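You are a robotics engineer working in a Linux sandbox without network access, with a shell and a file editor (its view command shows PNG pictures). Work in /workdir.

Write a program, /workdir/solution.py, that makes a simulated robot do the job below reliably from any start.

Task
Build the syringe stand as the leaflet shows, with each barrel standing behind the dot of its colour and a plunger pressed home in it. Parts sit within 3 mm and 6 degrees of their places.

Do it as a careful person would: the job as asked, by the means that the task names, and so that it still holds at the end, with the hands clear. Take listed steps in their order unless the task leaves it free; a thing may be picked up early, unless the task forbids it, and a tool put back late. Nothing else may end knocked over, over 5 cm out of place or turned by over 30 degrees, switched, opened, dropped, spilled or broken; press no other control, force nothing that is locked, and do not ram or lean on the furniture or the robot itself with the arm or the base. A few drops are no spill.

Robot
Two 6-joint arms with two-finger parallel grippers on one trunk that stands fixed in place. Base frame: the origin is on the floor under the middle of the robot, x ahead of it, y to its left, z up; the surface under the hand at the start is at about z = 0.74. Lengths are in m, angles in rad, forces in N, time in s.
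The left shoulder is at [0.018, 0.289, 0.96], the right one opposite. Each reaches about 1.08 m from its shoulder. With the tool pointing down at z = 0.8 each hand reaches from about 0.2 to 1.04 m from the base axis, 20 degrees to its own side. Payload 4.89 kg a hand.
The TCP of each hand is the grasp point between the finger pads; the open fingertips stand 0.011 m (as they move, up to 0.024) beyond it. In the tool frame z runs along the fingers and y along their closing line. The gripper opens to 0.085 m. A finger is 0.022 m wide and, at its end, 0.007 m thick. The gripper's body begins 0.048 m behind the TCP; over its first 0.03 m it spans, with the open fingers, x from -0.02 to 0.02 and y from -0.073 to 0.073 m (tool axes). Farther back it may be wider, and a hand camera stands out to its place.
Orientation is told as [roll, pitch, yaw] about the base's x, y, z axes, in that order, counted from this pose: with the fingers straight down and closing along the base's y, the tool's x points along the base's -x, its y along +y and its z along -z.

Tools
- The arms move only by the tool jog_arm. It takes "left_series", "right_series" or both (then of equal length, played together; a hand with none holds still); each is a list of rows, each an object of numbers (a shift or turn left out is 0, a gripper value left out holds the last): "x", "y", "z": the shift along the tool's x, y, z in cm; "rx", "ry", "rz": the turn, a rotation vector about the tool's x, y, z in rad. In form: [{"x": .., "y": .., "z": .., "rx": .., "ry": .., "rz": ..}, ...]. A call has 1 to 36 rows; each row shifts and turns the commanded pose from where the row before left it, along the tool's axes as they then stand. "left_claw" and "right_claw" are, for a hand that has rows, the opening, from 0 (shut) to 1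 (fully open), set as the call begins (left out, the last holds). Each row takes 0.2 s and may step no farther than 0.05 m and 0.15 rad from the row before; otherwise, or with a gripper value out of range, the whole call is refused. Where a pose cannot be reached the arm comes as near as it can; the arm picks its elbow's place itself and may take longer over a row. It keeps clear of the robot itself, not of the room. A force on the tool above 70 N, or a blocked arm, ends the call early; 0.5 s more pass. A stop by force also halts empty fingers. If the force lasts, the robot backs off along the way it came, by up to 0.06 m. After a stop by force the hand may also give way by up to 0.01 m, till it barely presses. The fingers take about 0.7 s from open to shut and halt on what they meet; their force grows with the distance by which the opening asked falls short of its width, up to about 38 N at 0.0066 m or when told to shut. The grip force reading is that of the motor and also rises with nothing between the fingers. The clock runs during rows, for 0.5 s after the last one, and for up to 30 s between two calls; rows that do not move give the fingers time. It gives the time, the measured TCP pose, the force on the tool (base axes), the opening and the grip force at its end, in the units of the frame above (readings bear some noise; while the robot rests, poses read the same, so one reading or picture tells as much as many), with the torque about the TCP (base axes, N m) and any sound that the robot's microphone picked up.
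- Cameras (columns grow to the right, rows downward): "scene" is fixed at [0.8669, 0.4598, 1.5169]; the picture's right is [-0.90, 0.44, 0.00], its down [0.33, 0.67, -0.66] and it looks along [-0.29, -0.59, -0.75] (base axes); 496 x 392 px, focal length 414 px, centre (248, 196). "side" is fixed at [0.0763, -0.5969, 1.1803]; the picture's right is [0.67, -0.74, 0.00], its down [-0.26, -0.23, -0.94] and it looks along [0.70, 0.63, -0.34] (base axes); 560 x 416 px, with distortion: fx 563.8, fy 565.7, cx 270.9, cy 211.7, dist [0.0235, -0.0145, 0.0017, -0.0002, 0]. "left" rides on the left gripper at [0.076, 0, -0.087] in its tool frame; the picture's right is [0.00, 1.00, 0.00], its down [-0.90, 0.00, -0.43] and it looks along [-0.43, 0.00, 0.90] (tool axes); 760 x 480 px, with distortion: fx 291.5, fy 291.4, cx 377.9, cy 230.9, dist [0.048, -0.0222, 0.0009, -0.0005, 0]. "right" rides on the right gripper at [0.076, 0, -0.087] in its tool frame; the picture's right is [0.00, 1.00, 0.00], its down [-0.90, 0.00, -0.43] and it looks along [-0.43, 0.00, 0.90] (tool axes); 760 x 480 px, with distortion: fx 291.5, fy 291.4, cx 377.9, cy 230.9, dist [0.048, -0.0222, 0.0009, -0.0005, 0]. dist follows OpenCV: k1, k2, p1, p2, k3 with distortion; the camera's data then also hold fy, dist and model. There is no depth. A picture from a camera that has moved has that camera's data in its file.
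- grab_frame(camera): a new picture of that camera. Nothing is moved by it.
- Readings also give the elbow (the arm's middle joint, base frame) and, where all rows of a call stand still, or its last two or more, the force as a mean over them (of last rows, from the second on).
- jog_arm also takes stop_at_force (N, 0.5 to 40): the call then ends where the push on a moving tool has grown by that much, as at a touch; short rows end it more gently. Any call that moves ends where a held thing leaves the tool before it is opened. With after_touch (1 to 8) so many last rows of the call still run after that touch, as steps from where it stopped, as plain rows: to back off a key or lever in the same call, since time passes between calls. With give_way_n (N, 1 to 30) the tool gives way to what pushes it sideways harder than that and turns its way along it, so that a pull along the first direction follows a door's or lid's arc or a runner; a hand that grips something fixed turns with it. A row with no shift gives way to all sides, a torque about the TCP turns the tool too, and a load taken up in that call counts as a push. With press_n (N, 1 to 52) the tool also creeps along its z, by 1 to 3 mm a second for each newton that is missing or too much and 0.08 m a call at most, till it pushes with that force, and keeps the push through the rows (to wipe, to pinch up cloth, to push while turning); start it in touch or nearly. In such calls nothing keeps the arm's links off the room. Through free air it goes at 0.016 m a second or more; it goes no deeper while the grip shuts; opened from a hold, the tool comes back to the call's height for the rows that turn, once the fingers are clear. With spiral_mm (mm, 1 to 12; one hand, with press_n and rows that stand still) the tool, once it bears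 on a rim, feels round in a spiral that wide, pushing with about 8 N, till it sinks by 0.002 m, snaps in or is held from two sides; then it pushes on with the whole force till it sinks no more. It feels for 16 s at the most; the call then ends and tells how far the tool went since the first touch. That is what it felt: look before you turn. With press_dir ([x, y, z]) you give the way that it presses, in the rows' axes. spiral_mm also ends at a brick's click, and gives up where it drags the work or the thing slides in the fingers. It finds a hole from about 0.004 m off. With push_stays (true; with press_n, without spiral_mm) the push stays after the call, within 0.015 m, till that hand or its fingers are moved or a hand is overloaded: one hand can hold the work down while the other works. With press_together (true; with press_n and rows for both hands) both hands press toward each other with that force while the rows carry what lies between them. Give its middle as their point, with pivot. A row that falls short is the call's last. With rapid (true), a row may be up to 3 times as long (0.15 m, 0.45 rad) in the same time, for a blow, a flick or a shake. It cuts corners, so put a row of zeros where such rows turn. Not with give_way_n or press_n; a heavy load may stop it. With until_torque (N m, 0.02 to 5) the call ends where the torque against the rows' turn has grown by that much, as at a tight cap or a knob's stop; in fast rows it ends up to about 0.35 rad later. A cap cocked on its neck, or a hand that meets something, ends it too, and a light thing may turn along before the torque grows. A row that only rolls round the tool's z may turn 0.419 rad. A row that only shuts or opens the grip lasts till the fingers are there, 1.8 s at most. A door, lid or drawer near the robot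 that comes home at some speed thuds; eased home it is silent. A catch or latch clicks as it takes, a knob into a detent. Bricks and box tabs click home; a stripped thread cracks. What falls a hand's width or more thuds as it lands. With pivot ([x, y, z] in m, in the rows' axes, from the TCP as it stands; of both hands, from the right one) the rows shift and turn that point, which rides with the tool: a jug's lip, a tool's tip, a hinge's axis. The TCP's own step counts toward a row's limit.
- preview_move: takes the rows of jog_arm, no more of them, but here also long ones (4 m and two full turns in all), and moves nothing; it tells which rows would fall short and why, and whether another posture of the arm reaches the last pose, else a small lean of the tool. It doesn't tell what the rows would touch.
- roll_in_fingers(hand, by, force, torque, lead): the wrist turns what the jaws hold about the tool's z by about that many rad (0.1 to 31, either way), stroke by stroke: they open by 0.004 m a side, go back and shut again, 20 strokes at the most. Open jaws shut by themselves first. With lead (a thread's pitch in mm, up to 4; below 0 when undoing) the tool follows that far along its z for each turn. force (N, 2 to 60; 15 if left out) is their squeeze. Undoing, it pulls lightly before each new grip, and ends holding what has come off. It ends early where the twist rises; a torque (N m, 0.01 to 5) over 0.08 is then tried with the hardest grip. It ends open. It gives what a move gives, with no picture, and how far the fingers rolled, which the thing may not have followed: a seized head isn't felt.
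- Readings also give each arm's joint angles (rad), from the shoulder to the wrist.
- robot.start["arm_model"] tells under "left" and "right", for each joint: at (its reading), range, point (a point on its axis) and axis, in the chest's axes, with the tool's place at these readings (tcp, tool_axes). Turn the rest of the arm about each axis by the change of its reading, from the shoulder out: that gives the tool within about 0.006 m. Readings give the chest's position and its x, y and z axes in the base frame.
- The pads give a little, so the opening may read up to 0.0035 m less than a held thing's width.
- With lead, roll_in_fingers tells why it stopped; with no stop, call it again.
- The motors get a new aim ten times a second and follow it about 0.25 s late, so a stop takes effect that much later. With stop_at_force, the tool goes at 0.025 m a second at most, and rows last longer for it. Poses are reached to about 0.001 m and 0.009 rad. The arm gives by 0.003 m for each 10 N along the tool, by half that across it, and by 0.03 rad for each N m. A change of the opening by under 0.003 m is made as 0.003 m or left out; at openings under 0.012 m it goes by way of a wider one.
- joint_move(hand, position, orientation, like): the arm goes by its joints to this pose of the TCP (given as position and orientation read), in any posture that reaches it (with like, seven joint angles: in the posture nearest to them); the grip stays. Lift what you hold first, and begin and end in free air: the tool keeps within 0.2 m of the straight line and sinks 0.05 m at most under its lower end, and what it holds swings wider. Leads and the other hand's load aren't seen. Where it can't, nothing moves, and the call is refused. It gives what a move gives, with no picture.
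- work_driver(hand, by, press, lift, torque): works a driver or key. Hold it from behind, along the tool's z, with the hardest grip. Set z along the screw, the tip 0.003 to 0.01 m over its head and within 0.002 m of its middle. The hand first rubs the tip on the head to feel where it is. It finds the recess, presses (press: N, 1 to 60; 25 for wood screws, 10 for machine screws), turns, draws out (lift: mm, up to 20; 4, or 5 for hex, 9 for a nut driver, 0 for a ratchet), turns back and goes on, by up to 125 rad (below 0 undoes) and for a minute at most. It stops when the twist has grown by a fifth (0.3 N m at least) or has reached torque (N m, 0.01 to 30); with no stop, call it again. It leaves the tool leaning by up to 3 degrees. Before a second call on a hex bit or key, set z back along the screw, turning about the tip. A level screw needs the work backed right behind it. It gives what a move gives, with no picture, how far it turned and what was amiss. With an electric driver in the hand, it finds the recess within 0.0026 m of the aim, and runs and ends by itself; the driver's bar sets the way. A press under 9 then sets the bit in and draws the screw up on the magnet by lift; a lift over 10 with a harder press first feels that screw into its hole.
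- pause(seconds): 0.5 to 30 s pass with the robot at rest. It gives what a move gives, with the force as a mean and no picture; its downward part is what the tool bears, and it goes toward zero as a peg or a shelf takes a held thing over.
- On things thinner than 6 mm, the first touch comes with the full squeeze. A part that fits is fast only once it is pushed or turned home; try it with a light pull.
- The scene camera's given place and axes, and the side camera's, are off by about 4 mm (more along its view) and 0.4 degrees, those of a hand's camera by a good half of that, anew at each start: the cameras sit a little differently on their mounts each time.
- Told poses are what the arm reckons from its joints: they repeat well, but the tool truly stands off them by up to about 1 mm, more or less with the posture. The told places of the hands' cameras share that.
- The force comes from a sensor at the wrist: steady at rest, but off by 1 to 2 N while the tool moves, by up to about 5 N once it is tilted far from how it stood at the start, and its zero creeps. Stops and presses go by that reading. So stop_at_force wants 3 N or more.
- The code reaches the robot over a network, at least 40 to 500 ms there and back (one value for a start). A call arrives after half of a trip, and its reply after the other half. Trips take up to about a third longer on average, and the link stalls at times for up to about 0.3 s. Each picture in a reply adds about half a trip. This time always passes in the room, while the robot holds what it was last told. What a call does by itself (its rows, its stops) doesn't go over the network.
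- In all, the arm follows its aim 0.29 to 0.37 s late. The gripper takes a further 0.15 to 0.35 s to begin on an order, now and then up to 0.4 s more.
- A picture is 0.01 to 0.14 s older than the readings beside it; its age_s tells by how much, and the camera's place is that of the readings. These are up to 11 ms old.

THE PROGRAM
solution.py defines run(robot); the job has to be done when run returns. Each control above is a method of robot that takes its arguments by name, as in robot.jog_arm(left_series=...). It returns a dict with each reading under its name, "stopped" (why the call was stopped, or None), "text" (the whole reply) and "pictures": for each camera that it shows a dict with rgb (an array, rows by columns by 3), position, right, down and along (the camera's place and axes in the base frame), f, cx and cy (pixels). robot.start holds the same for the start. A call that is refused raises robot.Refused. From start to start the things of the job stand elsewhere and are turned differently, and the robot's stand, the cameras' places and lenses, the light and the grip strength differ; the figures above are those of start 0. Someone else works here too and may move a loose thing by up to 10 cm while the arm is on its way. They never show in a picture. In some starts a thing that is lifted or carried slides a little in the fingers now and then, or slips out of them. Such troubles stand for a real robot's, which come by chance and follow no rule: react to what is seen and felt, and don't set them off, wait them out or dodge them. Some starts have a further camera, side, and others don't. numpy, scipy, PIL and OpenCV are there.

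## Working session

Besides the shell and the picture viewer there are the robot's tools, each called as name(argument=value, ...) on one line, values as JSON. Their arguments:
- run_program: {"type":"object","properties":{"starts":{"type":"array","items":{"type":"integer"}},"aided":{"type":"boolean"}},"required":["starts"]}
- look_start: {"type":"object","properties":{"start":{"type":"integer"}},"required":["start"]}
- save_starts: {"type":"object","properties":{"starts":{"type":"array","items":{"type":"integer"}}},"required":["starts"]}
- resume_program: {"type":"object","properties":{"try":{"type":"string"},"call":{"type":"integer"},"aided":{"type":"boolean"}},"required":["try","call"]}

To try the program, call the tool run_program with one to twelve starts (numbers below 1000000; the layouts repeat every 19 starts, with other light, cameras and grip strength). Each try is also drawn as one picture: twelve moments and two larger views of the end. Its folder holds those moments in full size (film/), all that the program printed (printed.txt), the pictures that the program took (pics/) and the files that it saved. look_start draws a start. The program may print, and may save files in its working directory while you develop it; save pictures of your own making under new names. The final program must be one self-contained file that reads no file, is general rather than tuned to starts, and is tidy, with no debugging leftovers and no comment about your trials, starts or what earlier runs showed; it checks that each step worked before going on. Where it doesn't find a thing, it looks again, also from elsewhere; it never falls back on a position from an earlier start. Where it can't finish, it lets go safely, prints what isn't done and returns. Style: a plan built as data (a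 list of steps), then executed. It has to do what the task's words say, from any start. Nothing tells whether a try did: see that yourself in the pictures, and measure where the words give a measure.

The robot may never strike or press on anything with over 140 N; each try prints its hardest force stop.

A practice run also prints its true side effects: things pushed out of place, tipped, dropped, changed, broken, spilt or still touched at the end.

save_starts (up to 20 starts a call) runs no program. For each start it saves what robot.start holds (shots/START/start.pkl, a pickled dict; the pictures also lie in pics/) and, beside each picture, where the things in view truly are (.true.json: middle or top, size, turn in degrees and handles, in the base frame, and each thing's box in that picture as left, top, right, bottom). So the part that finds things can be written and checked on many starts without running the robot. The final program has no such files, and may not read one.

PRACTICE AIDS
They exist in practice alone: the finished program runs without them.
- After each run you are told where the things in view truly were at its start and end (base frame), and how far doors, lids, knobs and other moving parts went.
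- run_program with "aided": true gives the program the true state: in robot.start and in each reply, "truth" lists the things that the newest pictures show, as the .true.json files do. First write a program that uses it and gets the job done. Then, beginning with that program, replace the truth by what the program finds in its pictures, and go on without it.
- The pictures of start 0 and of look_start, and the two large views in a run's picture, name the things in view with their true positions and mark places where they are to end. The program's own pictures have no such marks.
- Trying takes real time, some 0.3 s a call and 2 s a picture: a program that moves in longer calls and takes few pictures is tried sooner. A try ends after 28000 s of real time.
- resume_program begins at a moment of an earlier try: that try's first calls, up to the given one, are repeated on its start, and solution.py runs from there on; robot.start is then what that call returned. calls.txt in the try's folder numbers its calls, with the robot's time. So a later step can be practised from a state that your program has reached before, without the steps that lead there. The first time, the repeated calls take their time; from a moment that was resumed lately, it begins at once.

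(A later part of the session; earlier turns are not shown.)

```bash
cd /workdir && cat dev/src/10_geometry.py dev/src/20_shapes.py dev/src/30_planning.py
```

```text
"""Builds the syringe stand: two posts, the rail, four barrels and four plungers.

The hand cameras find the things by colour and then fit models of their edges. Grips are chosen by a search over
tilts and directions of the hand that weighs the room round it and the reach of the arm.
Lengths are in m, angles in rad, forces in N; poses are 4 x 4 matrices.
"""
import itertools
from dataclasses import dataclass, field
from functools import cached_property, lru_cache

import cv2
import numpy as np
from scipy.spatial.transform import Rotation

# ---------------------------------------------------------------------------------------------------- poses

UP = np.array([0.0, 0.0, 1.0])
FINGERS_DOWN = np.diag([-1.0, 1.0, -1.0])
DEG = np.pi / 180


def frame(position=(0, 0, 0), axes=np.eye(3)):
    pose = np.eye(4)
    pose[:3, :3], pose[:3, 3] = axes, position
    return pose


def level(x, y, z, yaw=0.0):
    c, s = np.cos(yaw), np.sin(yaw)
    return frame((x, y, z), [[c, -s, 0], [s, c, 0], [0, 0, 1]])


def nudge(change):
    """The pose for a shift (first three numbers) and a rotation vector (last three)."""
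    return frame(change[:3], Rotation.from_rotvec(change[3:]).as_matrix())


def inverse(pose):
    return frame(-pose[:3, :3].T @ pose[:3, 3], pose[:3, :3].T)


def carry(pose, points):
    return np.asarray(points) @ pose[:3, :3].T + pose[:3, 3]


def shifted(pose, by):
    return frame(pose[:3, 3] + by, pose[:3, :3])


def raised(pose, by):
    return shifted(pose, UP * by)


def backed(pose, by):
    return shifted(pose, -pose[:3, 2] * by)


def yaw_of(pose):
    return np.arctan2(pose[1, 0], pose[0, 0])


def lean_of(pose):
    return np.arccos(np.clip(pose[2, 2], -1, 1))


def wrap(angle, period=2 * np.pi):
    return (angle + period / 2) % period - period / 2


def apart(a, b):
    return np.linalg.norm(a[:3, 3] - b[:3, 3])


def turn_between(a, b):
    return np.arccos(np.clip((np.trace(a[:3, :3].T @ b[:3, :3]) - 1) / 2, -1, 1))


def tool_pose(position, angles):
    return frame(position, Rotation.from_euler("xyz", angles).as_matrix() @ FINGERS_DOWN)


def tool_angles(pose):
    return Rotation.from_matrix(pose[:3, :3] @ FINGERS_DOWN).as_euler("xyz")


def aimed(point, tilt, heading, ahead):
    """The tool leans by tilt toward the heading, and the point lies so far ahead of the TCP."""
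    return backed(tool_pose(point, (0, -tilt, heading)), ahead)


def between(a, b, step, turn):
    """Poses from a (left out) to b; the wrist never turns through its rear, where its joint ends."""
    start, end = tool_angles(a), tool_angles(b)
    count = max(1, int(np.ceil(max(apart(a, b) / step, np.abs(end - start).sum() / turn) - 1e-6)))
    return [tool_pose(a[:3, 3] + (b[:3, 3] - a[:3, 3]) * k, start + (end - start) * k)
            for k in np.arange(1, count + 1) / count]


def along(corners, step, turn):
    return [pose for a, b in zip(corners, corners[1:]) for pose in between(a, b, step, turn)]


def spaced(low, high, step):
    return np.linspace(low, high, max(2, int(np.ceil((high - low) / step)) + 1))


# ---------------------------------------------------------------------------------------------------- the kit

TABLE = 0.74
CLEAR_HEIGHT = TABLE + 0.16         # above all parts, wherever they stand
SLAB = 0.036                        # height of the base and of the drying blocks
HOLE_ROW, DOT_ROW, DOT_RADIUS = 0.010, -0.0237, 0.0077
POST_HOLES = (-0.112, 0.112)
BARREL_HOLES = (-0.069, -0.023, 0.023, 0.069)
COLOURS = ("red", "yellow", "green", "blue")
REST_HEIGHT = 0.012
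LEAFLET_LEAN = 25 * DEG

# Height of each part's foot over the table once it is built in.
SEATED = {"post": 0.026, "rail": 0.078, "barrel": 0.007, "plunger": 0.040}
# The places in a drying block: kind, x, y, height of the foot, turn.
BLOCK_SLOTS = (("post", 0.0, -0.052, 0.026, 0.0),
               ("barrel", 0.025, 0.002, 0.007, 90 * DEG), ("barrel", -0.025, 0.052, 0.007, 0.0),
               ("plunger", -0.025, 0.002, 0.004, 0.0), ("plunger", 0.025, 0.052, 0.004, 0.0))


@dataclass(frozen=True, eq=False)
class Solid:
    """A box, or a drum round its z axis that may be oval and may widen toward its top."""
    pose: np.ndarray
    half: np.ndarray
    round: bool = False
    flare: float = 1.0


def box(x, y, z):
    low, high = np.array([x, y, z], float).T
    return Solid(frame((low + high) / 2), (high - low) / 2)


def drum(low, high, radius, across=None, flare=1.0):
    return Solid(frame((0, 0, (low + high) / 2)), np.array([radius, across or radius, (high - low) / 2]), True, flare)


def leaflet_face(width=0.42, length=0.292):
    foot = nudge([0, 0, 0, -LEAFLET_LEAN, 0, 0])
    return Solid(foot @ frame((0, 0.001, length / 2)), np.array([width / 2, 0.001, length / 2]))


SOLIDS = {
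    "base": [box((-0.13, 0.13), (-0.0425, 0.0425), (0, SLAB))],
    "block": [box((-0.0475, 0.0475), (-0.0725, 0.0725), (0, SLAB))],
    "rail": [box((-0.127, 0.127), (-0.017, 0.017), (0, 0.010))],
    "rest": [box((x - 0.006, x + 0.006), (-0.03, 0.03), (0, REST_HEIGHT)) for x in (-0.092, 0.092)]
            + [box((-0.086, 0.086), (-0.006, 0.006), (0, 0.004))],
    "leaflet": [leaflet_face()],
    "post": [drum(0, 0.010, 0.0048), drum(0.010, 0.052, 0.0088), drum(0.052, 0.0611, 0.0048)],
    "barrel": [drum(0, 0.020, 0.0007, flare=4), drum(0.020, 0.030, 0.0047), drum(0.030, 0.1133, 0.0081),
               drum(0.1133, 0.1152, 0.0168, 0.0104)],
    "plunger": [drum(0, 0.008, 0.0068), box((-0.0065, 0.0065), (-0.0007, 0.0007), (0.008, 0.098)),
                box((-0.0007, 0.0007), (-0.0065, 0.0065), (0.008, 0.098)), drum(0.0982, 0.1007, 0.0095)],
}
LENGTH = {"post": 0.0615, "rail": 0.010, "barrel": 0.115, "plunger": 0.1005}
GRIP_WIDTH = {"post": 0.018, "rail": 0.034, "barrel": 0.0174, "plunger": 0.0127}
FLANGE_WIDTH = 0.0208
# Circles on top faces (holes, dots, the bore): x, y, z, radius.
RINGS = {
    "base": [(x, DOT_ROW, SLAB, DOT_RADIUS) for x in BARREL_HOLES],
    "block": [(x, y, SLAB, 0.0078 if kind == "plunger" else 0.0056) for kind, x, y, _, _ in BLOCK_SLOTS],
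    "rail": [(x, 0, 0.010, 0.0097) for x in BARREL_HOLES] + [(x, 0, 0.010, 0.006) for x in POST_HOLES],
    "barrel": [(0, 0, 0.115, 0.0078)],
}


def placed_solids(kind, pose):
    return [Solid(pose @ s.pose, s.half, s.round, s.flare) for s in SOLIDS[kind]]


@dataclass(eq=False)
class Thing:
    """Its place is counted from its holder (a block, the base, a barrel, a hand), or else from the robot."""
    kind: str
    place: np.ndarray
    holder: object = None
    colour: str = ""
    stands: list = field(default_factory=list)      # the holders and places that it may have dropped into

    @property
    def pose(self):
        return self.holder.pose @ self.place if self.holder else self.place

    @property
    def middle(self):
        return carry(self.pose, LENGTH.get(self.kind, SLAB) / 2 * UP)

    @property
    def name(self):
        return f"{self.colour} {self.kind}".strip()

    @property
    def tone(self):
        """What colour it is found by; the rest is found by the rail on it."""
        return self.colour or ("rail" if self.kind == "rest" else self.kind)

    @property
    def solids(self):
        return placed_solids(self.kind, self.pose)

    @property
    def stand(self):
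        """The base or the block that it stands in, if any."""
        if not isinstance(self.holder, Thing):
            return None
        return self.holder if self.holder.kind in ("base", "block") else self.holder.stand

    @property
    def in_barrel(self):
        return isinstance(self.holder, Thing) and self.holder.kind == "barrel"

    def put(self, pose, holder):
        place = inverse(holder.pose) @ pose if holder else pose
        self.holder, self.place = holder, frame(place[:3, 3], Rotation.from_matrix(place[:3, :3]).as_matrix())

    def rides_on(self, other):
        return self is other or self.holder is other or (isinstance(self.holder, Thing) and self.holder.rides_on(other))


@lru_cache(None)
def skin(kind):
    """Points on the surface of a thing, for telling how near the hand comes."""
    points = []
    for solid in SOLIDS[kind]:
        a, b, c = solid.half
        if solid.round:
            turns = np.linspace(0, 2 * np.pi, 20 if c < 0.002 else 10, endpoint=False)
            grid = [(a * np.cos(t), b * np.sin(t), z) for t in turns for z in spaced(-c, c, 0.008)] + [(0, 0, c)]
        else:
            step = {"leaflet": 0.015, "rail": 0.005}.get(kind, 0.008)
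            grid = itertools.product(spaced(-a, a, step), spaced(-b, b, step),
                                     spaced(-c, c, step) if c > SLAB else [c])
        points.append(carry(solid.pose, list(grid)))
    return np.vstack(points)


# ---------------------------------------------------------------------------------------------------- the hand's shape

FULL_OPENING = 0.0853
FINGERTIP = 0.024                   # beyond the TCP, with the jaws nearly shut


def link(start, end, half_width, half_thickness):
    """A bar between two points (y, z) of the tool's middle plane."""
    (y0, z0), (y1, z1) = start, end
    pose = nudge([0, (y0 + y1) / 2, (z0 + z1) / 2, np.arctan2(y0 - y1, z1 - z0), 0, 0])
    return Solid(pose, np.array([half_width, half_thickness, np.hypot(y1 - y0, z1 - z0) / 2 + half_thickness * 0.8]))


@lru_cache(64)
def hand_solids(opening):
    """The half of the gripper on the side of +y, in the tool frame; the other half mirrors it."""
    pad = opening / 2
    swing = pad - 0.0057
    joint = (0.0132 + swing, -0.0775 + np.sqrt(0.0575 ** 2 - swing ** 2))
    z = joint[1] + 0.0335
    crank = 0.67 - 0.8 * opening / FULL_OPENING
    return [box((-0.011, 0.011), (pad, pad + 0.008), (z - 0.0265, z + 0.011)),
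            box((-0.0075, 0.0075), (pad + 0.006, pad + 0.0135), (z - 0.03, z + 0.005)),
            box((-0.0135, 0.0135), (pad + 0.002, pad + 0.030), (z - 0.046, z - 0.030)),
            link((0.0132, -0.0775), joint, 0.0185, 0.006),
            link((0.0306 + 0.0318 * np.cos(crank), -0.0835 + 0.0318 * np.sin(crank)), (pad + 0.0255, z - 0.039),
                 0.0145, 0.0065),
            box((-0.015, 0.015), (0, 0.024), (-0.075, -0.048)),
            box((-0.015, 0.015), (0, 0.056), (-0.098, -0.062)),
            box((-0.038, 0.038), (0, 0.038), (-0.30, -0.095)),
            box((-0.056, -0.03), (0, 0.014), (-0.12, -0.08)),
            Solid(nudge([0.082, 0, -0.0995, 0, -25.5 * DEG, 0]), np.array([0.0135, 0.0135, 0.0125])),
            box((0.035, 0.07), (0, 0.006), (-0.13, -0.105))]


def gripper_solids(pose, opening):
    """The fingers and the palm, which the hand's own camera sees."""
    return [Solid(pose @ level(0, 0, 0, turn) @ half.pose, half.half)
            for half in hand_solids(round(opening, 3))[:7] for turn in (0, np.pi)]


def rod_solid(start, end, radius):
    axes = Rotation.align_vectors([end - start], [UP])[0].as_matrix()
    return Solid(frame((start + end) / 2, axes), np.array([radius, radius, np.linalg.norm(end - start) / 2]), True)


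def box_gap(points, solids):
    """The least distance from the points to the boxes round the solids; below zero inside."""
    if not len(points):
        return np.inf
    poses, halves = np.array([s.pose for s in solids]), np.array([s.half for s in solids])
    beyond = np.abs((points[None] - poses[:, None, :3, 3]) @ poses[:, :3, :3]) - halves[:, None]
    return (np.linalg.norm(np.maximum(beyond, 0), axis=2) + np.minimum(beyond.max(axis=2), 0)).min()


def lowest(pose, solids):
    return min((pose @ s.pose)[2, 3] - np.abs((pose @ s.pose)[2, :3]) @ s.half for s in solids)


def rod_gap(points, start, end):
    along = np.clip((points - start) @ (end - start) / ((end - start) @ (end - start)), 0, 1)
    return np.linalg.norm(points - start - along[:, None] * (end - start), axis=1).min()


class Arm:
    """The build of one arm: how far it reaches and where its wrist and forearm then lie."""

    def __init__(self, model, chest):
        point, axis = np.array(model["point"]) + chest, np.array(model["axis"])
        across = axis[1]
        in_plane = point - np.outer(point @ across, across)
        self.shoulder = point[0]
        self.upper, self.fore = np.linalg.norm(in_plane[3] - in_plane[1]), np.linalg.norm(in_plane[4] - in_plane[3])
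        self.aside = (point[5] - point[0]) @ across
        self.wrist = abs((point[6] - point[5]) @ axis[5])
        self.tool = abs((np.array(model["tcp"]) + chest - point[5]) @ axis[6])

    def posture(self, pose):
        """The reach to spare at this tool pose (below zero: out of reach), and the links as (start, end, radius)."""
        centre = pose[:3, 3] - self.tool * pose[:3, 2]
        out = centre - self.shoulder
        distance = np.hypot(out[0], out[1])
        if distance < 0.24:
            return -1.0, []
        heading = np.arctan2(out[1], out[0]) - np.arcsin(self.aside / distance)
        across = np.array([-np.sin(heading), np.cos(heading), 0])
        forward = np.cross(pose[:3, 2], across)
        twist = wrap(tool_angles(pose)[2] - heading)
        if np.linalg.norm(forward) < 0.45 or abs(twist) > 160 * DEG:
            return -1.0, []
        forward /= np.linalg.norm(forward)
        bend = centre - self.wrist * forward
        end = bend - self.aside * across
        span = np.linalg.norm(end - self.shoulder)
        spare = min(self.upper + self.fore - span, span - 0.25)
        if spare < 0:
            return spare, []
        line = (end - self.shoulder) / span
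        foot = (self.upper ** 2 - self.fore ** 2 + span ** 2) / (2 * span)
        elbow = self.shoulder + foot * line + np.sqrt(max(self.upper ** 2 - foot ** 2, 0)) * np.cross(line, across)
        return spare, [(centre + 0.02 * forward, bend - 0.02 * forward, 0.045),
                       (bend, end - 0.15 * self.aside * across, 0.045), (end, elbow, 0.045)]


# ---------------------------------------------------------------------------------------------------- room and reach

MIN_REACH, MIN_GAP = 0.012, 0.002
APPROACH = 0.045                    # the last stretch to a part, along the fingers
HOVER = 0.008                       # of a part's foot over the hole that it goes into
# How far a part is lifted to be free of a block; how high over its seat its foot meets the first hole.
DRAW_OUT = {"post": 0.018, "rail": 0.02, "barrel": 0.037, "plunger": 0.04}
ENTRY = {"post": 0.010, "rail": 0.0095, "barrel": 0.081, "plunger": 0.082}
JAW_PLAY = {"post": 0.014, "rail": 0.016, "barrel": 0.011, "plunger": 0.013}
TIP_GRIPS = ((2.0, 65, 0.0205), (2.1, 60, 0.0215), (2.2, 70, 0.020), (2.4, 55, 0.0225))     # cost, tilt, point ahead


class Room:
    """Tells how much room a hand has among some things, between two side bounds and beside the other arm's rods."""

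    def __init__(self, things, sides, rods):
        self.points = np.vstack([carry(t.pose, skin(t.kind)) for t in things] + [np.zeros((0, 3))])
        self.sides, self.rods = sides, rods

    def gap(self, pose, opening, load=()):
        solids = hand_solids(round(opening, 3))
        local = (self.points - pose[:3, 3]) @ pose[:3, :3]
        near = local[(np.abs(local) < (0.17, 0.12, 0.3)).all(axis=1) & (local[:, 2] < 0.17)]
        gap = box_gap(near, load) if load else np.inf
        near = near[(near[:, 2] < 0.06) & (near[:, 0] < 0.13)]
        near[:, 1] = np.abs(near[:, 1])
        return min(gap, box_gap(near, solids), lowest(pose, solids + list(load)) - TABLE + 0.003)

    def arm_gap(self, pose, links):
        """The room of wrist and forearm, less the margin that they need beyond the hand's."""
        gap = min(min(z - TABLE, y - self.sides[0], self.sides[1] - y) - radius for *ends, radius in links for _, y, z in ends)
        for start, end, radius in links if len(self.points) else ():
            gap = min(gap, rod_gap(self.points, start, end) - radius)
        own = [(np.linspace(start, end, 8), radius) for start, end, radius in links + [(pose[:3, 3], links[0][0], 0.07)]]
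        for (points, thickness), (start, end, radius) in itertools.product(own, self.rods):
            gap = min(gap, rod_gap(points, start, end) - radius - thickness)
        return gap - 0.012

    def margins(self, arm, stations, load=()):
        """The least room and the least reach to spare over stations (pose, opening)."""
        postures = [arm.posture(pose) for pose, _ in stations]
        reach = min(spare for spare, _ in postures)
        if reach < 0:
            return -1.0, reach
        gap = np.inf
        for pose, opening in stations:
            gap = min(gap, self.gap(pose, opening, load)) if gap > -MIN_GAP else gap
        for (pose, _), (_, links) in zip(stations, postures):
            gap = min(gap, self.arm_gap(pose, links)) if gap > -MIN_GAP else gap
        return gap, reach


def risk(gap, reach):
    if gap < MIN_GAP or reach < MIN_REACH:
        return np.inf
    return 3 * np.exp(-(gap - MIN_GAP) / 0.0025) + 2 * np.exp(-(reach - MIN_REACH) / 0.015)


# ---------------------------------------------------------------------------------------------------- grips

@lru_cache(None)
def plain_grips(kind):
    """Grips as (cost, tool pose in the part's frame at heading zero), cheapest first. Barrels and plungers are taken by
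    their shafts, with the hand leaning so that the fingers pass under the flange or thumb disc. The dear grips, with
    the very fingertips, are for parts that lie flat."""
    if kind == "rail":
        grips = [(cost + abs(tilt) / 40 + abs(x) / 0.06, aimed((x, 0, 0.005), tilt * DEG, 0, ahead + slope * abs(tilt)))
                 for cost, ahead, slope in ((0, 0.015, 0.00007), (2, 0.020, 0.00018))
                 for tilt in (0, -15, 15, -30, 30, -40) for x in (0, -0.023, 0.023, -0.046, 0.046)]
        return sorted(grips, key=lambda grip: grip[0])
    tilts, best, ahead = ((10, 20, 30, 40), 30, 0.010) if kind == "post" else ((35, 40, 45, 50, 55), 48, 0.012)
    options = sorted((abs(tilt - best) / 30, tilt, ahead) for tilt in tilts) + list(TIP_GRIPS)
    return [(cost, aimed((0, 0, grip_height(kind, tilt * DEG)), tilt * DEG, 0, ahead)) for cost, tilt, ahead in options]


@lru_cache(None)
def carrying_grips(kind):
    """Grips that serve only to move a lying part to where it is easier to take."""
    if kind == "rail":
        return plain_grips(kind)
    return sorted(((abs(tilt - 90) / 30 + abs(share - 0.6) + 300 * (ahead - 0.018),
                    aimed((0, 0, share * LENGTH[kind]), tilt * DEG, 0, ahead + 0.0001 * abs(tilt - 90)) @ level(0, 0, 0, flip))
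                   for tilt in (90, 70, 110, 50, 130) for share in (0.35, 0.5, 0.65, 0.8) for ahead in (0.018, 0.021) for flip in (0, np.pi)),
                  key=lambda grip: grip[0])


def turning_grips():
    """Grips as (cost, tool pose, width) on a barrel in the stand: from above across its flange, else on its shaft."""
    return ([(abs(tilt) / 40, aimed((0, 0, LENGTH["barrel"] - 0.001), tilt * DEG, turn, 0.012), FLANGE_WIDTH)
             for tilt in range(-45, 46, 15) for turn in (0, np.pi)]
            + [(cost, level(0, 0, 0, turn * DEG) @ grip, GRIP_WIDTH["barrel"])
               for cost, grip in plain_grips("barrel")[-len(TIP_GRIPS):] for turn in range(0, 360, 15)])


def grip_height(kind, tilt):
    if kind == "post":
        return 0.035
    overhang = {"barrel": 0.0123, "plunger": 0.0101}[kind]
    return LENGTH[kind] - 0.0025 - (0.011 / np.cos(tilt) + overhang) / np.tan(tilt)


def release_height(kind, grip):
    """How far over its seat a part is let go, so that the fingers stay off the rail or the flange below."""
    floor = {"barrel": ENTRY["barrel"], "plunger": ENTRY["plunger"]}.get(kind)
    if floor is None:
        return 0.0
    return max(0.0, floor + 0.004 - lowest(grip, hand_solids(round(GRIP_WIDTH[kind], 3))[:1]))


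def pick_stations(kind, tool):
    wide, shut = GRIP_WIDTH[kind] + JAW_PLAY[kind], GRIP_WIDTH[kind]
    return ([(tool, wide), (tool, shut)] + [(backed(tool, APPROACH * k / 4), wide) for k in (1, 2, 3, 4)]
            + [(raised(tool, 0.015), shut), (raised(tool, 0.03), shut), (raised(backed(tool, APPROACH), 0.025), wide),
               (raised(tool, max(0.06, CLEAR_HEIGHT - TABLE - 0.1)), shut)])


def way_out(kind, tool):
    """How the opened hand leaves a part. From a barrel it goes level, so that the flange rides down the fingers."""
    if kind != "barrel":
        return [backed(tool, APPROACH)]
    back = -tool[:3, 2] * (1, 1, 0)
    clear = shifted(tool, 0.028 * back / np.linalg.norm(back))
    return [clear, backed(clear, 0.025)]


def place_stations(kind, seat, grip):
    wide, shut = GRIP_WIDTH[kind] + JAW_PLAY[kind] * 0.7, GRIP_WIDTH[kind]
    tool = raised(seat @ grip, release_height(kind, grip))
    return ([(tool, wide), (tool, shut), (raised(tool, 0.015), shut)]
            + [(pose, wide) for pose in along([tool] + way_out(kind, tool), 0.015, 0.1)]
            + [(raised(seat @ grip, ENTRY[kind] + HOVER + 0.012), shut)])


def seat_turns(kind):
    """The turns about its axis at which a part sits as the leaflet shows."""
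    return (0.0, np.pi) if kind in ("rail", "barrel") else np.arange(0, 360, 15) * DEG


def placing_risk(arm, room, kind, seat, grip, slack=0.0):
    """The best (cost, turn of the seat) for building in a part that is held so."""
    best = (np.inf, 0.0)
    options = [(heading_cost(arm, seat @ level(0, 0, 0, turn) @ grip, kind), turn) for turn in seat_turns(kind)]
    for cost, turn in sorted(options):
        if cost < best[0]:
            stations = place_stations(kind, seat @ level(0, 0, 0, turn), grip)
            best = min(best, (cost + risk(*np.add(room.margins(arm, stations), slack)), turn))
    return best


def heading_cost(arm, tool, kind):
    """Against a twisted wrist, and against one that crosses to the other arm's side."""
    out = tool[:3, 3] - arm.shoulder
    twist = abs(wrap(tool_angles(tool)[2] - np.arctan2(out[1], out[0]) / 2))
    crossing = max(0, -np.sign(arm.shoulder[1]) * backed(tool, arm.tool)[1, 3] - 0.03)
    return (0.3 if kind == "rail" else 0.8) * twist ** 2 + 60 * crossing ** 2 + 4 * (twist > (150 if kind == "rail" else 95) * DEG)


def choose_grip(hands, room, part, seat, whim=lambda: 0):
    """The best hand and grip for taking the part and, if a seat is given, for building it in there."""
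    kind, best = part.kind, (np.inf, None, None)
    pose = raised(part.pose, max(0, TABLE - lowest(part.pose, SOLIDS[kind])))
    turns = (0.0, np.pi) if kind == "rail" else np.arange(0, 360, 15 if kind != "barrel" else 7.5) * DEG
    if kind != "rail" and lean_of(pose) > 45 * DEG:
        turns = np.arctan2(-pose[2, 1], -pose[2, 0]) + np.array([0, -10, 10, -20, 20, -32, 32]) * DEG
    for (cost, plain), hand in itertools.product(carrying_grips(kind) if seat is None else plain_grips(kind), hands):
        placing = 0 if seat is None else None
        cost += 2 * abs(pose[1, 3] - hand.arm.shoulder[1]) * (kind != "rail")
        for turn in turns:
            grip = level(0, 0, 0, turn) @ plain
            total = cost + heading_cost(hand.arm, pose @ grip, kind) + whim()
            if total < best[0]:
                total += risk(*room.margins(hand.arm, pick_stations(kind, pose @ grip)))
            if total < best[0]:
                if placing is None or seat is not None and kind in ("rail", "barrel"):
                    placing = placing_risk(hand.arm, room, kind, seat, grip)[0]
                if total + placing < best[0]:
                    best = (total + placing, hand, grip)
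    return best[1:]


def choose_drag(hands, room, part, whim):
    """The best hand, tool pose and shift for drawing a lying part toward more room. Sideways it may roll, so that is kept short."""
    length, thickness = {"post": (0.02, 0.0088), "rail": (0.12, 0.005), "barrel": (0.02, 0.0081), "plunger": (0.045, 0.006)}[part.kind]
    axis, middle = part.pose[:3, 0 if part.kind == "rail" else 2], carry(part.pose, SPINES[part.kind][2] * UP)
    heading, spine = np.arctan2(axis[1], axis[0]), middle + np.outer(SPINES[part.kind][0], axis)
    beside = room.points[room.points[:, 2] > spine[:, 2].min() - thickness / 2, :2]

    def freedom(way):
        gaps = np.linalg.norm(spine[:, None, :2] + way[:2] - beside, axis=2).min(axis=1, initial=0.05)
        far = min(np.linalg.norm((middle + way - hand.arm.shoulder)[:2]) for hand in hands)
        return gaps.mean() - 0.3 * abs(far - 0.65), gaps.min()

    least = min(freedom(0 * UP)[1], SPINES[part.kind][1] + 0.003) - 0.002
    ways = [level(0, 0, 0, heading + turn * DEG)[:3, 0] * distance for turn in range(0, 360, 15)
            for distance in ((0.02, 0.05, 0.09) if abs(np.sin(turn * DEG)) < 0.3 else (0.015,))]
    ways = [way for way in ways if min(freedom(way * share)[1] for share in (0.3, 0.6, 1)) > least]
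    ways = sorted(((whim() - 100 * freedom(way)[0], way) for way in ways), key=lambda option: option[0])[:6]
    best = (np.inf, None, None, None)
    for hand, share, tilt, turn in itertools.product(hands, (0, -0.7, 0.7), (0, 20, 40), range(0, 360, 30)):
        tool = tool_pose((0, 0, 0), (0, -tilt * DEG, heading + turn * DEG))
        tool = shifted(tool, middle + share * length * axis + thickness * UP - carry(tool, (0.011 * (tilt > 0), 0, FINGERTIP)) * (1, 1, 1))
        for cost, way in ways:
            cost += abs(share) + tilt / 30 + heading_cost(hand.arm, tool, "rail") + whim()
            if cost < best[0]:
                stations = [(shifted(tool, way * k / 4), 0.0) for k in range(5)] + [(raised(tool, k), 0.0) for k in (0.02, 0.05)]
                best = min(best, (cost + risk(*room.margins(hand.arm, stations)), hand, tool, way), key=lambda option: option[0])
    return best[1:]
```

```bash
cd /workdir && cat dev/src/40_camera.py dev/src/45_fit.py dev/src/50_search.py
```

```text
# ---------------------------------------------------------------------------------------------------- pictures

# Colours as tones (see View.tones) less those of the table, which cancels the light: the middle and the width of each.
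TONES = {
    "table": ((0, 0, 0), (0.07, 0.05, 0.6)),
    "base": ((-0.14, -0.55, -0.25), (0.11, 0.17, 0.4)),
    "block": ((-0.41, -0.03, -0.4), (0.09, 0.06, 0.35)),
    "rail": ((0.1, -0.75, -1.25), (0.17, 0.3, 0.4)),
    "leaflet": ((-0.31, -0.11, 0.1), (0.07, 0.06, 0.35)),
    "post": ((0.2, -0.95, -1.3), (0.18, 0.38, 0.55)),
    "plunger": ((-0.3, -0.04, -0.15), (0.1, 0.07, 0.6)),
    "red": ((1.5, -0.1, -1.2), (0.5, 0.4, 0.7)),
    "yellow": ((-0.08, -1.8, -0.6), (0.15, 0.5, 0.45)),
    "green": ((-1.5, -0.45, -1.0), (0.55, 0.25, 0.6)),
    "blue": ((-0.35, 1.45, -1.2), (0.6, 0.5, 0.7)),
}


def camera_pose(picture):
    axes = np.column_stack([picture["right"], picture["down"], picture["along"]])
    return frame(picture["position"], Rotation.from_matrix(axes).as_matrix())


def first_hit(eye, rays, solids, swell=0.0):
    """For each ray from the eye, the multiple of it at which it first meets one of the solids."""
    nearest = np.full(len(rays), np.inf)
    for solid in solids:
        half = np.maximum(solid.half + swell, 1e-4)
        start = (eye - solid.pose[:3, 3]) @ solid.pose[:3, :3] / half
        along = rays @ solid.pose[:3, :3] / half + 1e-9
        enter, leave = (-np.sign(along) - start) / along, (np.sign(along) - start) / along
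        if solid.round:
            a, b = (along[:, :2] ** 2).sum(axis=1), along[:, :2] @ start[:2]
            root = np.sqrt(np.maximum(b ** 2 - a * (start[:2] @ start[:2] - 1), 0))
            enter[:, :2], leave[:, :2] = ((-b - root) / a)[:, None], ((-b + root) / a)[:, None]
        enter, leave = enter.max(axis=1), leave.min(axis=1)
        nearest = np.where((enter < leave) & (enter > 0), np.minimum(nearest, enter), nearest)
    return nearest


class View:
    """A picture from a hand camera, freed of distortion, with the parts of the robot that may show in it."""

    def __init__(self, picture, hand, robot_solids):
        self.hand, self.told, self.robot_solids = hand, camera_pose(picture), robot_solids
        self.correction = np.eye(4)
        self.focal = np.array([picture["f"], picture.get("fy", picture["f"])])
        self.centre = np.array([picture["cx"], picture["cy"]]) - 0.5
        self.size = np.array(picture["rgb"].shape[1::-1])
        lens = np.array([[self.focal[0], 0, self.centre[0]], [0, self.focal[1], self.centre[1]], [0, 0, 1]])
        maps = cv2.initUndistortRectifyMap(lens, np.array(picture.get("dist", np.zeros(5)), float), None, lens,
                                           tuple(map(int, self.size)), cv2.CV_32FC1)
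        self.rgb = cv2.remap(np.float32(picture["rgb"]), *maps, cv2.INTER_CUBIC, borderMode=cv2.BORDER_REPLICATE)

    @property
    def pose(self):
        return self.correction @ shifted(self.told, self.hand.arm_error) @ self.hand.mount_error

    @property
    def eye(self):
        return self.pose[:3, 3]

    @cached_property
    def tones(self):
        """For each pixel the logarithms of red over green, of blue over green and of the brightness."""
        logs = np.log(cv2.GaussianBlur(self.rgb, (0, 0), 0.8).clip(0) + 6)
        return np.dstack([logs[..., 0] - logs[..., 1], logs[..., 2] - logs[..., 1], logs.mean(axis=2)])

    def likeness(self, colour, pixels):
        """From 0 to 1: how well the pixels agree with a colour."""
        middle, width = np.float32(TONES[colour])
        tones = look_up(self.tones, pixels) - self.hand.table_tone
        if colour in COLOURS:       # these may show much stronger
            tones[..., :2] /= np.maximum(tones[..., :2] @ middle[:2] / (middle[:2] @ middle[:2]), 1)[..., None]
        return 1 / (1 + ((((tones - middle) / width) ** 2).sum(axis=-1) / 4) ** 3)

    def project(self, points):
        local = carry(inverse(self.pose), points)
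        return local[..., :2] / np.maximum(local[..., 2:], 1e-3) * self.focal + self.centre

    def inside(self, pixels):
        return ((pixels >= 6) & (pixels <= self.size - 7)).all(axis=-1)

    def sees(self, points, solids):
        """Which of the points lie in the picture, hidden neither by the solids nor by the robot."""
        rays = points - self.eye
        return (self.inside(self.project(points)) & (first_hit(self.eye, rays, solids, -0.0003) > 0.998)
                & (first_hit(self.eye, rays, self.robot_solids, 0.0005) > 1))

    def covered(self, solids, lids=()):
        """A picture, at a quarter of the size, that is 1 where the solids or the robot show, unless behind the lids."""
        pixels = np.dstack(np.meshgrid(*(np.arange(0, n, 4) for n in self.size)))
        rays = np.dstack([(pixels - self.centre) / self.focal, np.ones(pixels.shape[:2])]).reshape(-1, 3) @ self.pose[:3, :3].T
        hidden = first_hit(self.eye, rays, solids + self.robot_solids, 0.002) < first_hit(self.eye, rays, lids)
        return np.float32(hidden.reshape(pixels.shape[:2]))

    def streaks(self):
        """A picture that is 1 on narrow things which stand out from what is round them."""
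        round_about = cv2.medianBlur(np.uint8(self.rgb.clip(0, 255)), 2 * int(5.5 / max(0.15, self.eye[2] - TABLE)) + 1)
        ratio = (cv2.GaussianBlur(self.rgb, (0, 0), 0.8).clip(0) + 6) / (np.float32(round_about) + 6)
        return np.minimum(np.linalg.norm(np.log(ratio), axis=2) / 0.25, 1) ** 2


def look_up(image, pixels):
    """The image's values at the pixels, for an array of pixels of any shape."""
    flat = np.float32(pixels).reshape(-1, 2)
    padded = np.resize(flat, (len(flat) // 1000 + 1, 1000, 2))
    values = cv2.remap(image, padded, None, cv2.INTER_LINEAR, borderMode=cv2.BORDER_REPLICATE)
    return values.reshape(-1, *image.shape[2:])[:len(flat)].reshape(*pixels.shape[:-1], *image.shape[2:])


# ---------------------------------------------------------------------------------------------------- fitting edges

RODS = ("post", "barrel", "plunger")
CLEAR_EDGE = 0.08                   # change of colour per pixel, as a share of the brightness
MODEL_ERROR = 0.0004
MOUNT_SPREAD = np.array([0.003] * 3 + [0.3 * DEG] * 3)


def circle(centre, radius, across):
    turns = np.linspace(0, 2 * np.pi, max(12, int((radius + across) / 0.0006)), endpoint=False)
    cos, sin = np.cos(turns), np.sin(turns)
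    return np.c_[radius * cos, across * sin, 0 * cos] + centre, np.c_[-radius * sin, across * cos, 0 * cos]


def line(start, end, step):
    count = max(1, int(np.linalg.norm(end - start) / step))
    return start + np.outer((np.arange(count) + 0.5) / count, end - start), np.tile(end - start, (count, 1))


@lru_cache(None)
def creases(kind):
    """Points on the fixed edges of a thing, and their directions. Edges that lie in the table's shade are left out."""
    edges = [circle((x, y, z), radius, radius) for x, y, z, radius in RINGS.get(kind, ())]
    for solid in SOLIDS[kind]:
        a, b, c = solid.half
        if solid.round:
            edges += [circle(carry(solid.pose, (0, 0, z)), a * k, b * k) for z, k in ((-c, 1), (c, solid.flare))]
            continue
        corners = carry(solid.pose, np.array(list(itertools.product((-a, a), (-b, b), (-c, c)))))
        for first, second in itertools.combinations(range(8), 2):
            start, end = corners[first], corners[second]
            shaded = kind in ("base", "block", "rest") and max(start[2], end[2]) < 0.001
            if first ^ second in (1, 2, 4) and np.linalg.norm(end - start) > 0.007 and not shaded:
                edges.append(line(start, end, 0.012 if kind == "leaflet" else 0.004))
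    return tuple(np.vstack(column) for column in zip(*edges))


def outline(thing, eye):
    """The edges that the thing shows to the eye, were nothing in the way. Of round parts only the silhouette counts."""
    local_eye, edges = carry(inverse(thing.pose), eye), [creases(thing.kind)]
    for solid in SOLIDS[thing.kind]:
        radius, _, half = solid.half
        if solid.round and half > 0.002:
            for side in (-1, 1):
                turn = np.arctan2(local_eye[1], local_eye[0]) + side * np.arccos(min(1, radius / np.hypot(*local_eye[:2])))
                out = radius * np.array([np.cos(turn), np.sin(turn), 0])
                edges.append(line(*carry(solid.pose, [out - half * UP, out * solid.flare + half * UP]), 0.003))
    points, directions = (np.vstack(column) for column in zip(*edges))
    if thing.kind in RODS:
        across = np.cross(points - local_eye, directions)
        across *= 0.0008 / np.linalg.norm(across, axis=1, keepdims=True)
        free = [np.isinf(first_hit(local_eye, points + k * across - local_eye, SOLIDS[thing.kind])) for k in (-1, 1)]
        points, directions = points[free[0] | free[1]], directions[free[0] | free[1]]
    return carry(thing.pose, points), directions @ thing.pose[:3, :3].T


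def edge_samples(view, group, scene, offsets):
    """For the visible edge points of a group of things: the points, how their pixels move across the edge when they
    move in space, and the change of colour at these offsets (pixels) across the edge."""
    points, directions = (np.vstack(column) for column in zip(*(outline(thing, view.eye) for thing in group)))
    seen = view.sees(points, [solid for thing in scene for solid in thing.solids])
    points, directions = points[seen], directions[seen]
    pixels = view.project(points)
    motion = np.stack([view.project(points + 1e-5 * axis) - pixels for axis in np.eye(3)], axis=2) / 1e-5
    along = np.einsum("npk,nk->np", motion, directions)
    along /= np.linalg.norm(along, axis=1, keepdims=True) + 1e-12
    across = along[:, ::-1] * (-1, 1)
    spots = pixels[:, None] + np.r_[offsets[0] - [1, 0.5], offsets, offsets[-1] + [0.5, 1]][:, None] * across[:, None]
    colours = sum(look_up(view.rgb, spots + k * along[:, None]) for k in (-1, 0, 1)) / 3
    change = np.linalg.norm(colours[:, 4:] - colours[:, :-4], axis=2) / 2
    brightness = colours.mean(axis=2)
    return points, np.einsum("np,npk->nk", across, motion), change, change / (brightness[:, 2:-2] + 25)


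def leverage(points, slopes, pivot):
    """How far the edge pixels move for each of the six motions about the pivot."""
    return np.hstack([slopes @ pivot[:3, :3], np.cross(points - pivot[:3, 3], slopes) @ pivot[:3, :3]])


def nearest_edges(change, contrast, offsets):
    """The offset and the contrast of the edge that each point most likely belongs to."""
    peak = (change[:, 1:-1] >= change[:, :-2]) & (change[:, 1:-1] > change[:, 2:])
    merit = peak * np.minimum(contrast[:, 1:-1], 2 * CLEAR_EDGE) * np.exp(-(offsets[1:-1] / offsets[-1]) ** 2)
    rows, best = np.arange(len(change)), merit.argmax(axis=1) + 1
    before, at, after = (change[rows, best + k] for k in (-1, 0, 1))
    fine = np.clip((after - before) / (2 * (2 * at - before - after) + 1e-9), -0.5, 0.5)
    return offsets[best] + 0.5 * fine, contrast[rows, best] * peak.any(axis=1)


def fit(views, group, scene, pivot, spread, calibrate=False, strict=False):
    """Moves the first thing of the group, with all that rides on it, until the group's edges lie on those of the
    pictures. The spread tells how far it may be off in each motion about the pivot. With calibrate the camera's seat
    on the hand is fitted too. Gives the share of the edges that were found; with strict, that of the lengthwise or
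    the crosswise ones, whichever is less."""
    thing, hand, first_pose = group[0], views[0].hand, group[0].pose
    spread = np.r_[spread, MOUNT_SPREAD] if calibrate else np.array(spread)
    moved, chance = np.zeros(len(spread)), np.random.default_rng(0)
    for reach, scatter in ((20, 1.0), (8, 0.3), (3.5, 0), (2.5, 0), (2, 0), (2, 0)):
        offsets = np.arange(-reach, reach + 0.1, 0.5)
        samples = [edge_samples(view, group, scene, offsets) for view in views]
        here = pivot @ nudge(moved[:6])
        lever = np.vstack([np.hstack([leverage(points, slopes, here), -leverage(points, slopes, view.pose)])
                           for view, (points, slopes, _, _) in zip(views, samples)])[:, :len(spread)] * spread
        slopes, change, contrast = (np.vstack([sample[k] for sample in samples]) for k in (1, 2, 3))
        if len(lever) < 12:
            return 0.0
        prior = moved / np.maximum(spread, 1e-12)
        if scatter:
            trials = chance.normal(size=(3000, len(spread))) * scatter * chance.uniform(0, 1.3, (3000, 1))
            merit = cv2.GaussianBlur(np.float32(np.minimum(contrast / CLEAR_EDGE, 1.5)), (0, 0), 3 * scatter + 1, sigmaY=0.01)
            columns = np.clip(np.rint(2 * (trials @ lever.T + reach)), 0, len(offsets) - 1).astype(int)
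            scores = merit[np.arange(len(lever)), columns].mean(axis=1) - 0.003 * ((trials + prior) ** 2).sum(axis=1)
            step = trials[scores.argmax()]
        else:
            found, clearness = nearest_edges(change, contrast, offsets)
            step, tolerance = np.zeros(len(spread)), np.hypot(0.9, MODEL_ERROR * np.linalg.norm(slopes, axis=1))
            for _ in range(5):
                outlying = 1 + ((found - lever @ step) / (0.25 * reach * tolerance)) ** 2
                weighted = lever.T * (np.minimum(clearness / CLEAR_EDGE, 1) / outlying / tolerance) ** 2
                step = np.linalg.solve(weighted @ lever + np.eye(len(spread)), weighted @ found - prior)
        moved += step * spread
        thing.put(pivot @ nudge(moved[:6]) @ inverse(pivot) @ first_pose, thing.holder)
        if calibrate:
            hand.mount_error = nudge(moved[6:])
    matched = (np.abs(found - lever @ step) < tolerance) & (clearness > CLEAR_EDGE / 2)
    if thing.kind in RODS or not strict:
        return matched.mean()
    weights = (slopes @ thing.pose[:3, :2] / tolerance[:, None]) ** 2
    return (matched @ weights / (weights.sum(axis=0) + 5 * weights.max())).min()


# ---------------------------------------------------------------------------------------------------- searching by colour

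FOUND = 0.25                        # the least merit of a thing that is truly there
CELL = 0.003
GROUND = np.dstack(np.meshgrid(np.arange(0.3, 1.2, CELL), np.arange(-0.78, 0.78, CELL)))
# What a standing thing shows from above: the length, width and height of that face.
FACES = {"base": (0.26, 0.085, SLAB), "block": (0.095, 0.145, SLAB), "leaflet": (0.42, 0.03, 0.0),
         "rest": (0.254, 0.034, REST_HEIGHT + 0.010)}
# The coloured length of a loose part: points along it, its half width, and the height of its middle in the part's frame.
SPINES = {"post": (np.linspace(-0.026, 0.026, 7), 0.009, 0.0305), "barrel": (np.linspace(-0.039, 0.039, 9), 0.0085, 0.072),
          "plunger": (np.linspace(-0.046, 0.046, 9), 0.0065, 0.050),
          "rail": (np.array([-0.122, -0.092, -0.046, 0, 0.046, 0.092, 0.122]), 0.017, 0.005)}
LOOKS_LIKE = {"post": ("post", "rail", "base"), "rail": ("post", "base"), "barrel": (), "plunger": ("plunger", "block")}


def table_tone(view):
    """Most of what lies before the robot is bare table."""
    points = grid(spaced(0.55, 0.9, 0.01), spaced(-0.4, 0.4, 0.01), [TABLE])
    return np.median(look_up(view.tones, view.project(points[view.sees(points, [])])), axis=0)


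def colour_picture(view, colour, without, lids=()):
    """Where the picture shows the colour, leaving out the robot and some things; and what is left of the picture."""
    pixels = np.dstack(np.meshgrid(*map(np.arange, view.size)))
    covered = view.covered([solid for thing in without for solid in thing.solids], lids)
    left = np.float32(view.inside(pixels) & (look_up(covered, pixels / 4) == 0))
    return left * view.likeness(colour, pixels), left


def loose_picture(view, part, known):
    """Where a loose part may show. Known things of a like colour are left out, but for the tops that it may lie on."""
    alike = [thing for thing in known if thing.kind in LOOKS_LIKE[part.kind] + ("leaflet",)]
    lids = [Solid(raised(thing.pose, SLAB + 0.003), SOLIDS[thing.kind][0].half * (0.95, 0.95, 0.01))
            for thing in alike if thing.kind in ("base", "block")]
    picture = colour_picture(view, part.tone, alike, lids)[0] * (view.streaks() if part.kind == "plunger" else 1)
    return cv2.GaussianBlur(picture, (0, 0), 2)


def ground_map(views, colour, height, known):
    """A map from above of where the pictures show the colour at this height, leaving out the known things."""
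    points = np.dstack([GROUND, np.full(GROUND.shape[:2], TABLE + height)])
    total, count = sum(np.array([look_up(image, view.project(points)) for image in colour_picture(view, colour, known)])
                       for view in views)
    return total / np.maximum(count, 1)


def within(distance, point):
    """The cells of the map that lie so near to the point."""
    return np.uint8(np.linalg.norm(GROUND - point[:2], axis=2) < distance)


def table_top(views):
    """The cells of the map that lie on the table."""
    bare = cv2.morphologyEx(np.uint8(ground_map(views, "table", 0, []) > 0.6), cv2.MORPH_OPEN, np.ones((5, 5)))
    outlines = cv2.findContours(bare, cv2.RETR_EXTERNAL, cv2.CHAIN_APPROX_SIMPLE)[0]
    return cv2.fillConvexPoly(0 * bare, cv2.convexHull(max(outlines, key=cv2.contourArea)), 1)


def face_template(kind, yaw):
    """Counts the colour inside a rectangle for it, and the colour in a rim round it against it."""
    length, width, _ = FACES[kind]
    reach = np.ceil(np.hypot(length + 0.024, width + 0.024) / 2 / CELL)
    x, y = np.meshgrid(*[np.arange(-reach, reach + 1) * CELL] * 2)
    along, across = x * np.cos(yaw) + y * np.sin(yaw), x * np.sin(yaw) - y * np.cos(yaw)
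    beyond = np.maximum(abs(along) - length / 2, abs(across) - width / 2)
    inner = np.clip(0.5 - beyond / CELL, 0, 1)
    rim = np.clip(0.5 - (beyond - 0.012) / CELL, 0, 1) - inner
    if kind == "leaflet":           # it rises from this strip and hides what is behind
        rim = 3 * rim * (across < 0)
    return np.float32(inner / inner.sum() - rim / max(rim.sum(), inner.sum()))


def likely_poses(views, thing, known, area):
    """The few poses at which a thing that stands on the table may be, each also turned by a half turn."""
    length, width, height = FACES[thing.kind]
    ground = cv2.morphologyEx(ground_map(views, thing.tone, height, known), cv2.MORPH_CLOSE, np.ones((7, 7)))
    yaws = np.arange(0, np.pi, 0.012 / max(length, width))
    scores = np.array([cv2.filter2D(ground, -1, face_template(thing.kind, yaw), borderType=cv2.BORDER_CONSTANT) for yaw in yaws])
    best, poses = scores.max(axis=0) * area, []
    while len(poses) < 6 and best.max() > 0.15:
        row, column = np.unravel_index(best.argmax(), best.shape)
        for yaw in yaws[scores[:, row, column].argmax()] + np.array([0, np.pi]):
            poses.append(level(*GROUND[row, column], TABLE, yaw) @ frame((0, -width / 2 * (thing.kind == "leaflet"), 0)))
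        best *= 1 - within(length / 3, GROUND[row, column])
    return poses


def likely_line(views, part, known, area):
    """The middle and the direction of the line at which a loose part's colour stands out most, and how much it does.
    It may lie or lean in any way over the area. Random lines are drawn, and the best bred on."""
    spine, radius, _ = SPINES[part.kind]
    pictures = [loose_picture(view, part, known) for view in views]
    chance, count, places = np.random.default_rng(0), 40000, GROUND[area > 0]

    def colour(points):
        return np.array([look_up(picture, view.project(at)) for view, picture, at in zip(views, pictures, points)])

    def merit(middles, directions):
        points = middles[:, None] + spine[:, None] * directions[:, None]
        flanks = np.array([np.cross(directions, middles - view.eye) for view in views])[:, :, None]
        flanks *= (radius + 0.008) / np.linalg.norm(flanks, axis=3, keepdims=True)
        contrast = colour([points] * len(views)) - (colour(points + flanks) + colour(points - flanks)) / 2
        possible = (points[..., 2].min(axis=1) > TABLE + 0.003) * look_up(area, (middles[:, :2] - GROUND[0, 0]) / CELL)
        return contrast.mean(axis=(0, 2)) * possible - 0.3 * (middles[:, 2] - TABLE)

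    middles = np.c_[places[chance.integers(len(places), size=count)], TABLE + 0.005 + chance.exponential(0.02, count)]
    middles = middles[colour([middles] * len(views)).sum(axis=0).argsort()[-300:]]
    directions = 0 * middles
    for shift, turn in ((0.008, 1.0), (0.006, 0.2), (0.004, 0.1), (0.002, 0.05), (0.001, 0.02)):
        middles, directions = (np.repeat(old, 6000 // len(old), axis=0) for old in (middles, directions))
        middles += chance.normal(size=middles.shape) * shift
        directions += chance.normal(size=middles.shape) * turn * np.c_[np.ones((len(middles), 2)), chance.random(len(middles)) ** 2]
        directions /= np.linalg.norm(directions, axis=1, keepdims=True)
        merits = merit(middles, directions)
        best = merits.argsort()[-60:]
        middles, directions = middles[best], directions[best]
    return middles[-1], directions[-1], merits.max()


def pose_along(kind, middle, direction):
    """The pose of a loose part along a line; its broad side lies level."""
    across = np.cross(UP, direction) / np.linalg.norm(direction[:2])
    axes = (direction, across, np.cross(direction, across)) if kind == "rail" else (across, np.cross(direction, across), direction)
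    return frame(middle, np.column_stack(axes)) @ frame(-SPINES[kind][2] * UP)


def colour_share(views, colour, points, scene):
    """How well the colour shows at those of the points that are in sight."""
    solids = [solid for thing in scene for solid in thing.solids]
    shares = np.concatenate([view.likeness(colour, view.project(points))[view.sees(points, solids)] for view in views])
    return shares.sum() / (len(shares) + 1)


def grid(xs, ys, zs):
    return np.array(list(itertools.product(xs, ys, zs)))


@lru_cache(None)
def patches(kind):
    """Points on a thing at which its own colour shows."""
    if kind in RODS:
        low, high = {"post": (0.004, 0.028), "barrel": (0.032, 0.103), "plunger": (0.012, 0.074)}[kind]
        top = {"barrel": grid((-0.0135, -0.0115, 0.0115, 0.0135), [0], [0.1153]),
               "plunger": grid((-0.003, 0, 0.003), (-0.002, 0.002), [0.1008])}.get(kind, [])
        return np.array([*grid([0], [0], spaced(low, high, 0.004)), *top])
    if kind == "leaflet":
        return carry(SOLIDS[kind][0].pose, grid(spaced(-0.2, 0.2, 0.02), [-0.002], (-0.138, 0.138)))
    if kind == "rest":
        return patches("rail") + REST_HEIGHT * UP
    a, b, c = SOLIDS[kind][0].half
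    if kind == "block":
        return grid((-0.041, -0.009, 0.009, 0.041), (-0.066, -0.04, -0.02, 0.027, 0.066), [SLAB])
    return grid(spaced(0.005 - a, a - 0.005, 0.015), (0.0045 - b, b - 0.0045), [2 * c])


def shows(views, thing, scene, colour=""):
    """How well the thing's colour shows where the thing is thought to be."""
    others = [other for other in scene if other.tone != thing.tone or apart(other.pose, thing.pose) > 0.015]
    return colour_share(views, colour or thing.tone, carry(thing.pose, patches(thing.kind)), others)


def covers_bore(views, plunger, scene):
    """Whether the mouth of the plunger's barrel shows grey in all pictures from above, and not the barrel's own hue."""
    points = carry(plunger.holder.pose, grid((-0.002, 0, 0.002), (-0.002, 0, 0.002), [LENGTH["barrel"] + 0.0005]))
    solids = [solid for thing in scene if thing is not plunger for solid in thing.solids]
    grey, hue = (np.array(TONES[colour][0][:2]) for colour in ("plunger", plunger.holder.colour))
    for view in (view for view in views if view.eye[2] - points[0, 2] > 0.4 * np.linalg.norm(view.eye - points[0])):
        tones = (look_up(view.tones, view.project(points)) - view.hand.table_tone)[view.sees(points, solids), :2]
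        if len(tones) > 4 and np.median((tones - grey) @ (hue - grey)) > 0.55 * np.sum((hue - grey) ** 2):
            return False
    return True


def dot_colours(views, base, scene):
    """For each barrel hole and each colour, how well that colour shows in the hole's dot."""
    dots = [carry(base.pose, grid((x - 0.002, x + 0.002), (DOT_ROW - 0.002, DOT_ROW + 0.002), [SLAB])) for x in BARREL_HOLES]
    return np.array([[colour_share(views, colour, dot, scene) for colour in COLOURS] for dot in dots])


def best_match(table):
    """The colour for each row of the table, each colour used once, and the worst agreement."""
    order = max(itertools.permutations(range(4)), key=lambda order: table[range(4), order].sum())
    return [COLOURS[k] for k in order], table[range(4), order].min()


def on_table(millimetres, degrees):
    """The spread of a thing that stands on a level top."""
    return np.array([millimetres / 1000, millimetres / 1000, 0.001, 0, 0, degrees * DEG])


def search(views, group, known, area, facing=(0, 0)):
    """Puts the first thing of the group, which stands on the table, where the pictures show it best, if they do.
    Its y axis does not point against the facing."""
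    thing, scene, found = group[0], group + known, [(FOUND, group[0].place)]
    for pose in likely_poses(views, thing, known, area):
        if pose[:2, 1] @ facing >= 0:
            thing.place = pose
            fit(views, group, scene, thing.pose, on_table(12, 5))
            merit = fit(views, group, scene, thing.pose, on_table(4, 2), strict=True) * shows(views, thing, scene)
            if thing.kind == "base":
                merit *= 0.5 + 0.5 * dot_colours(views, thing, scene).max(axis=1).mean()
            found.append((merit, thing.place))
    merit, thing.place = max(found, key=lambda entry: entry[0])
    return merit > FOUND
```

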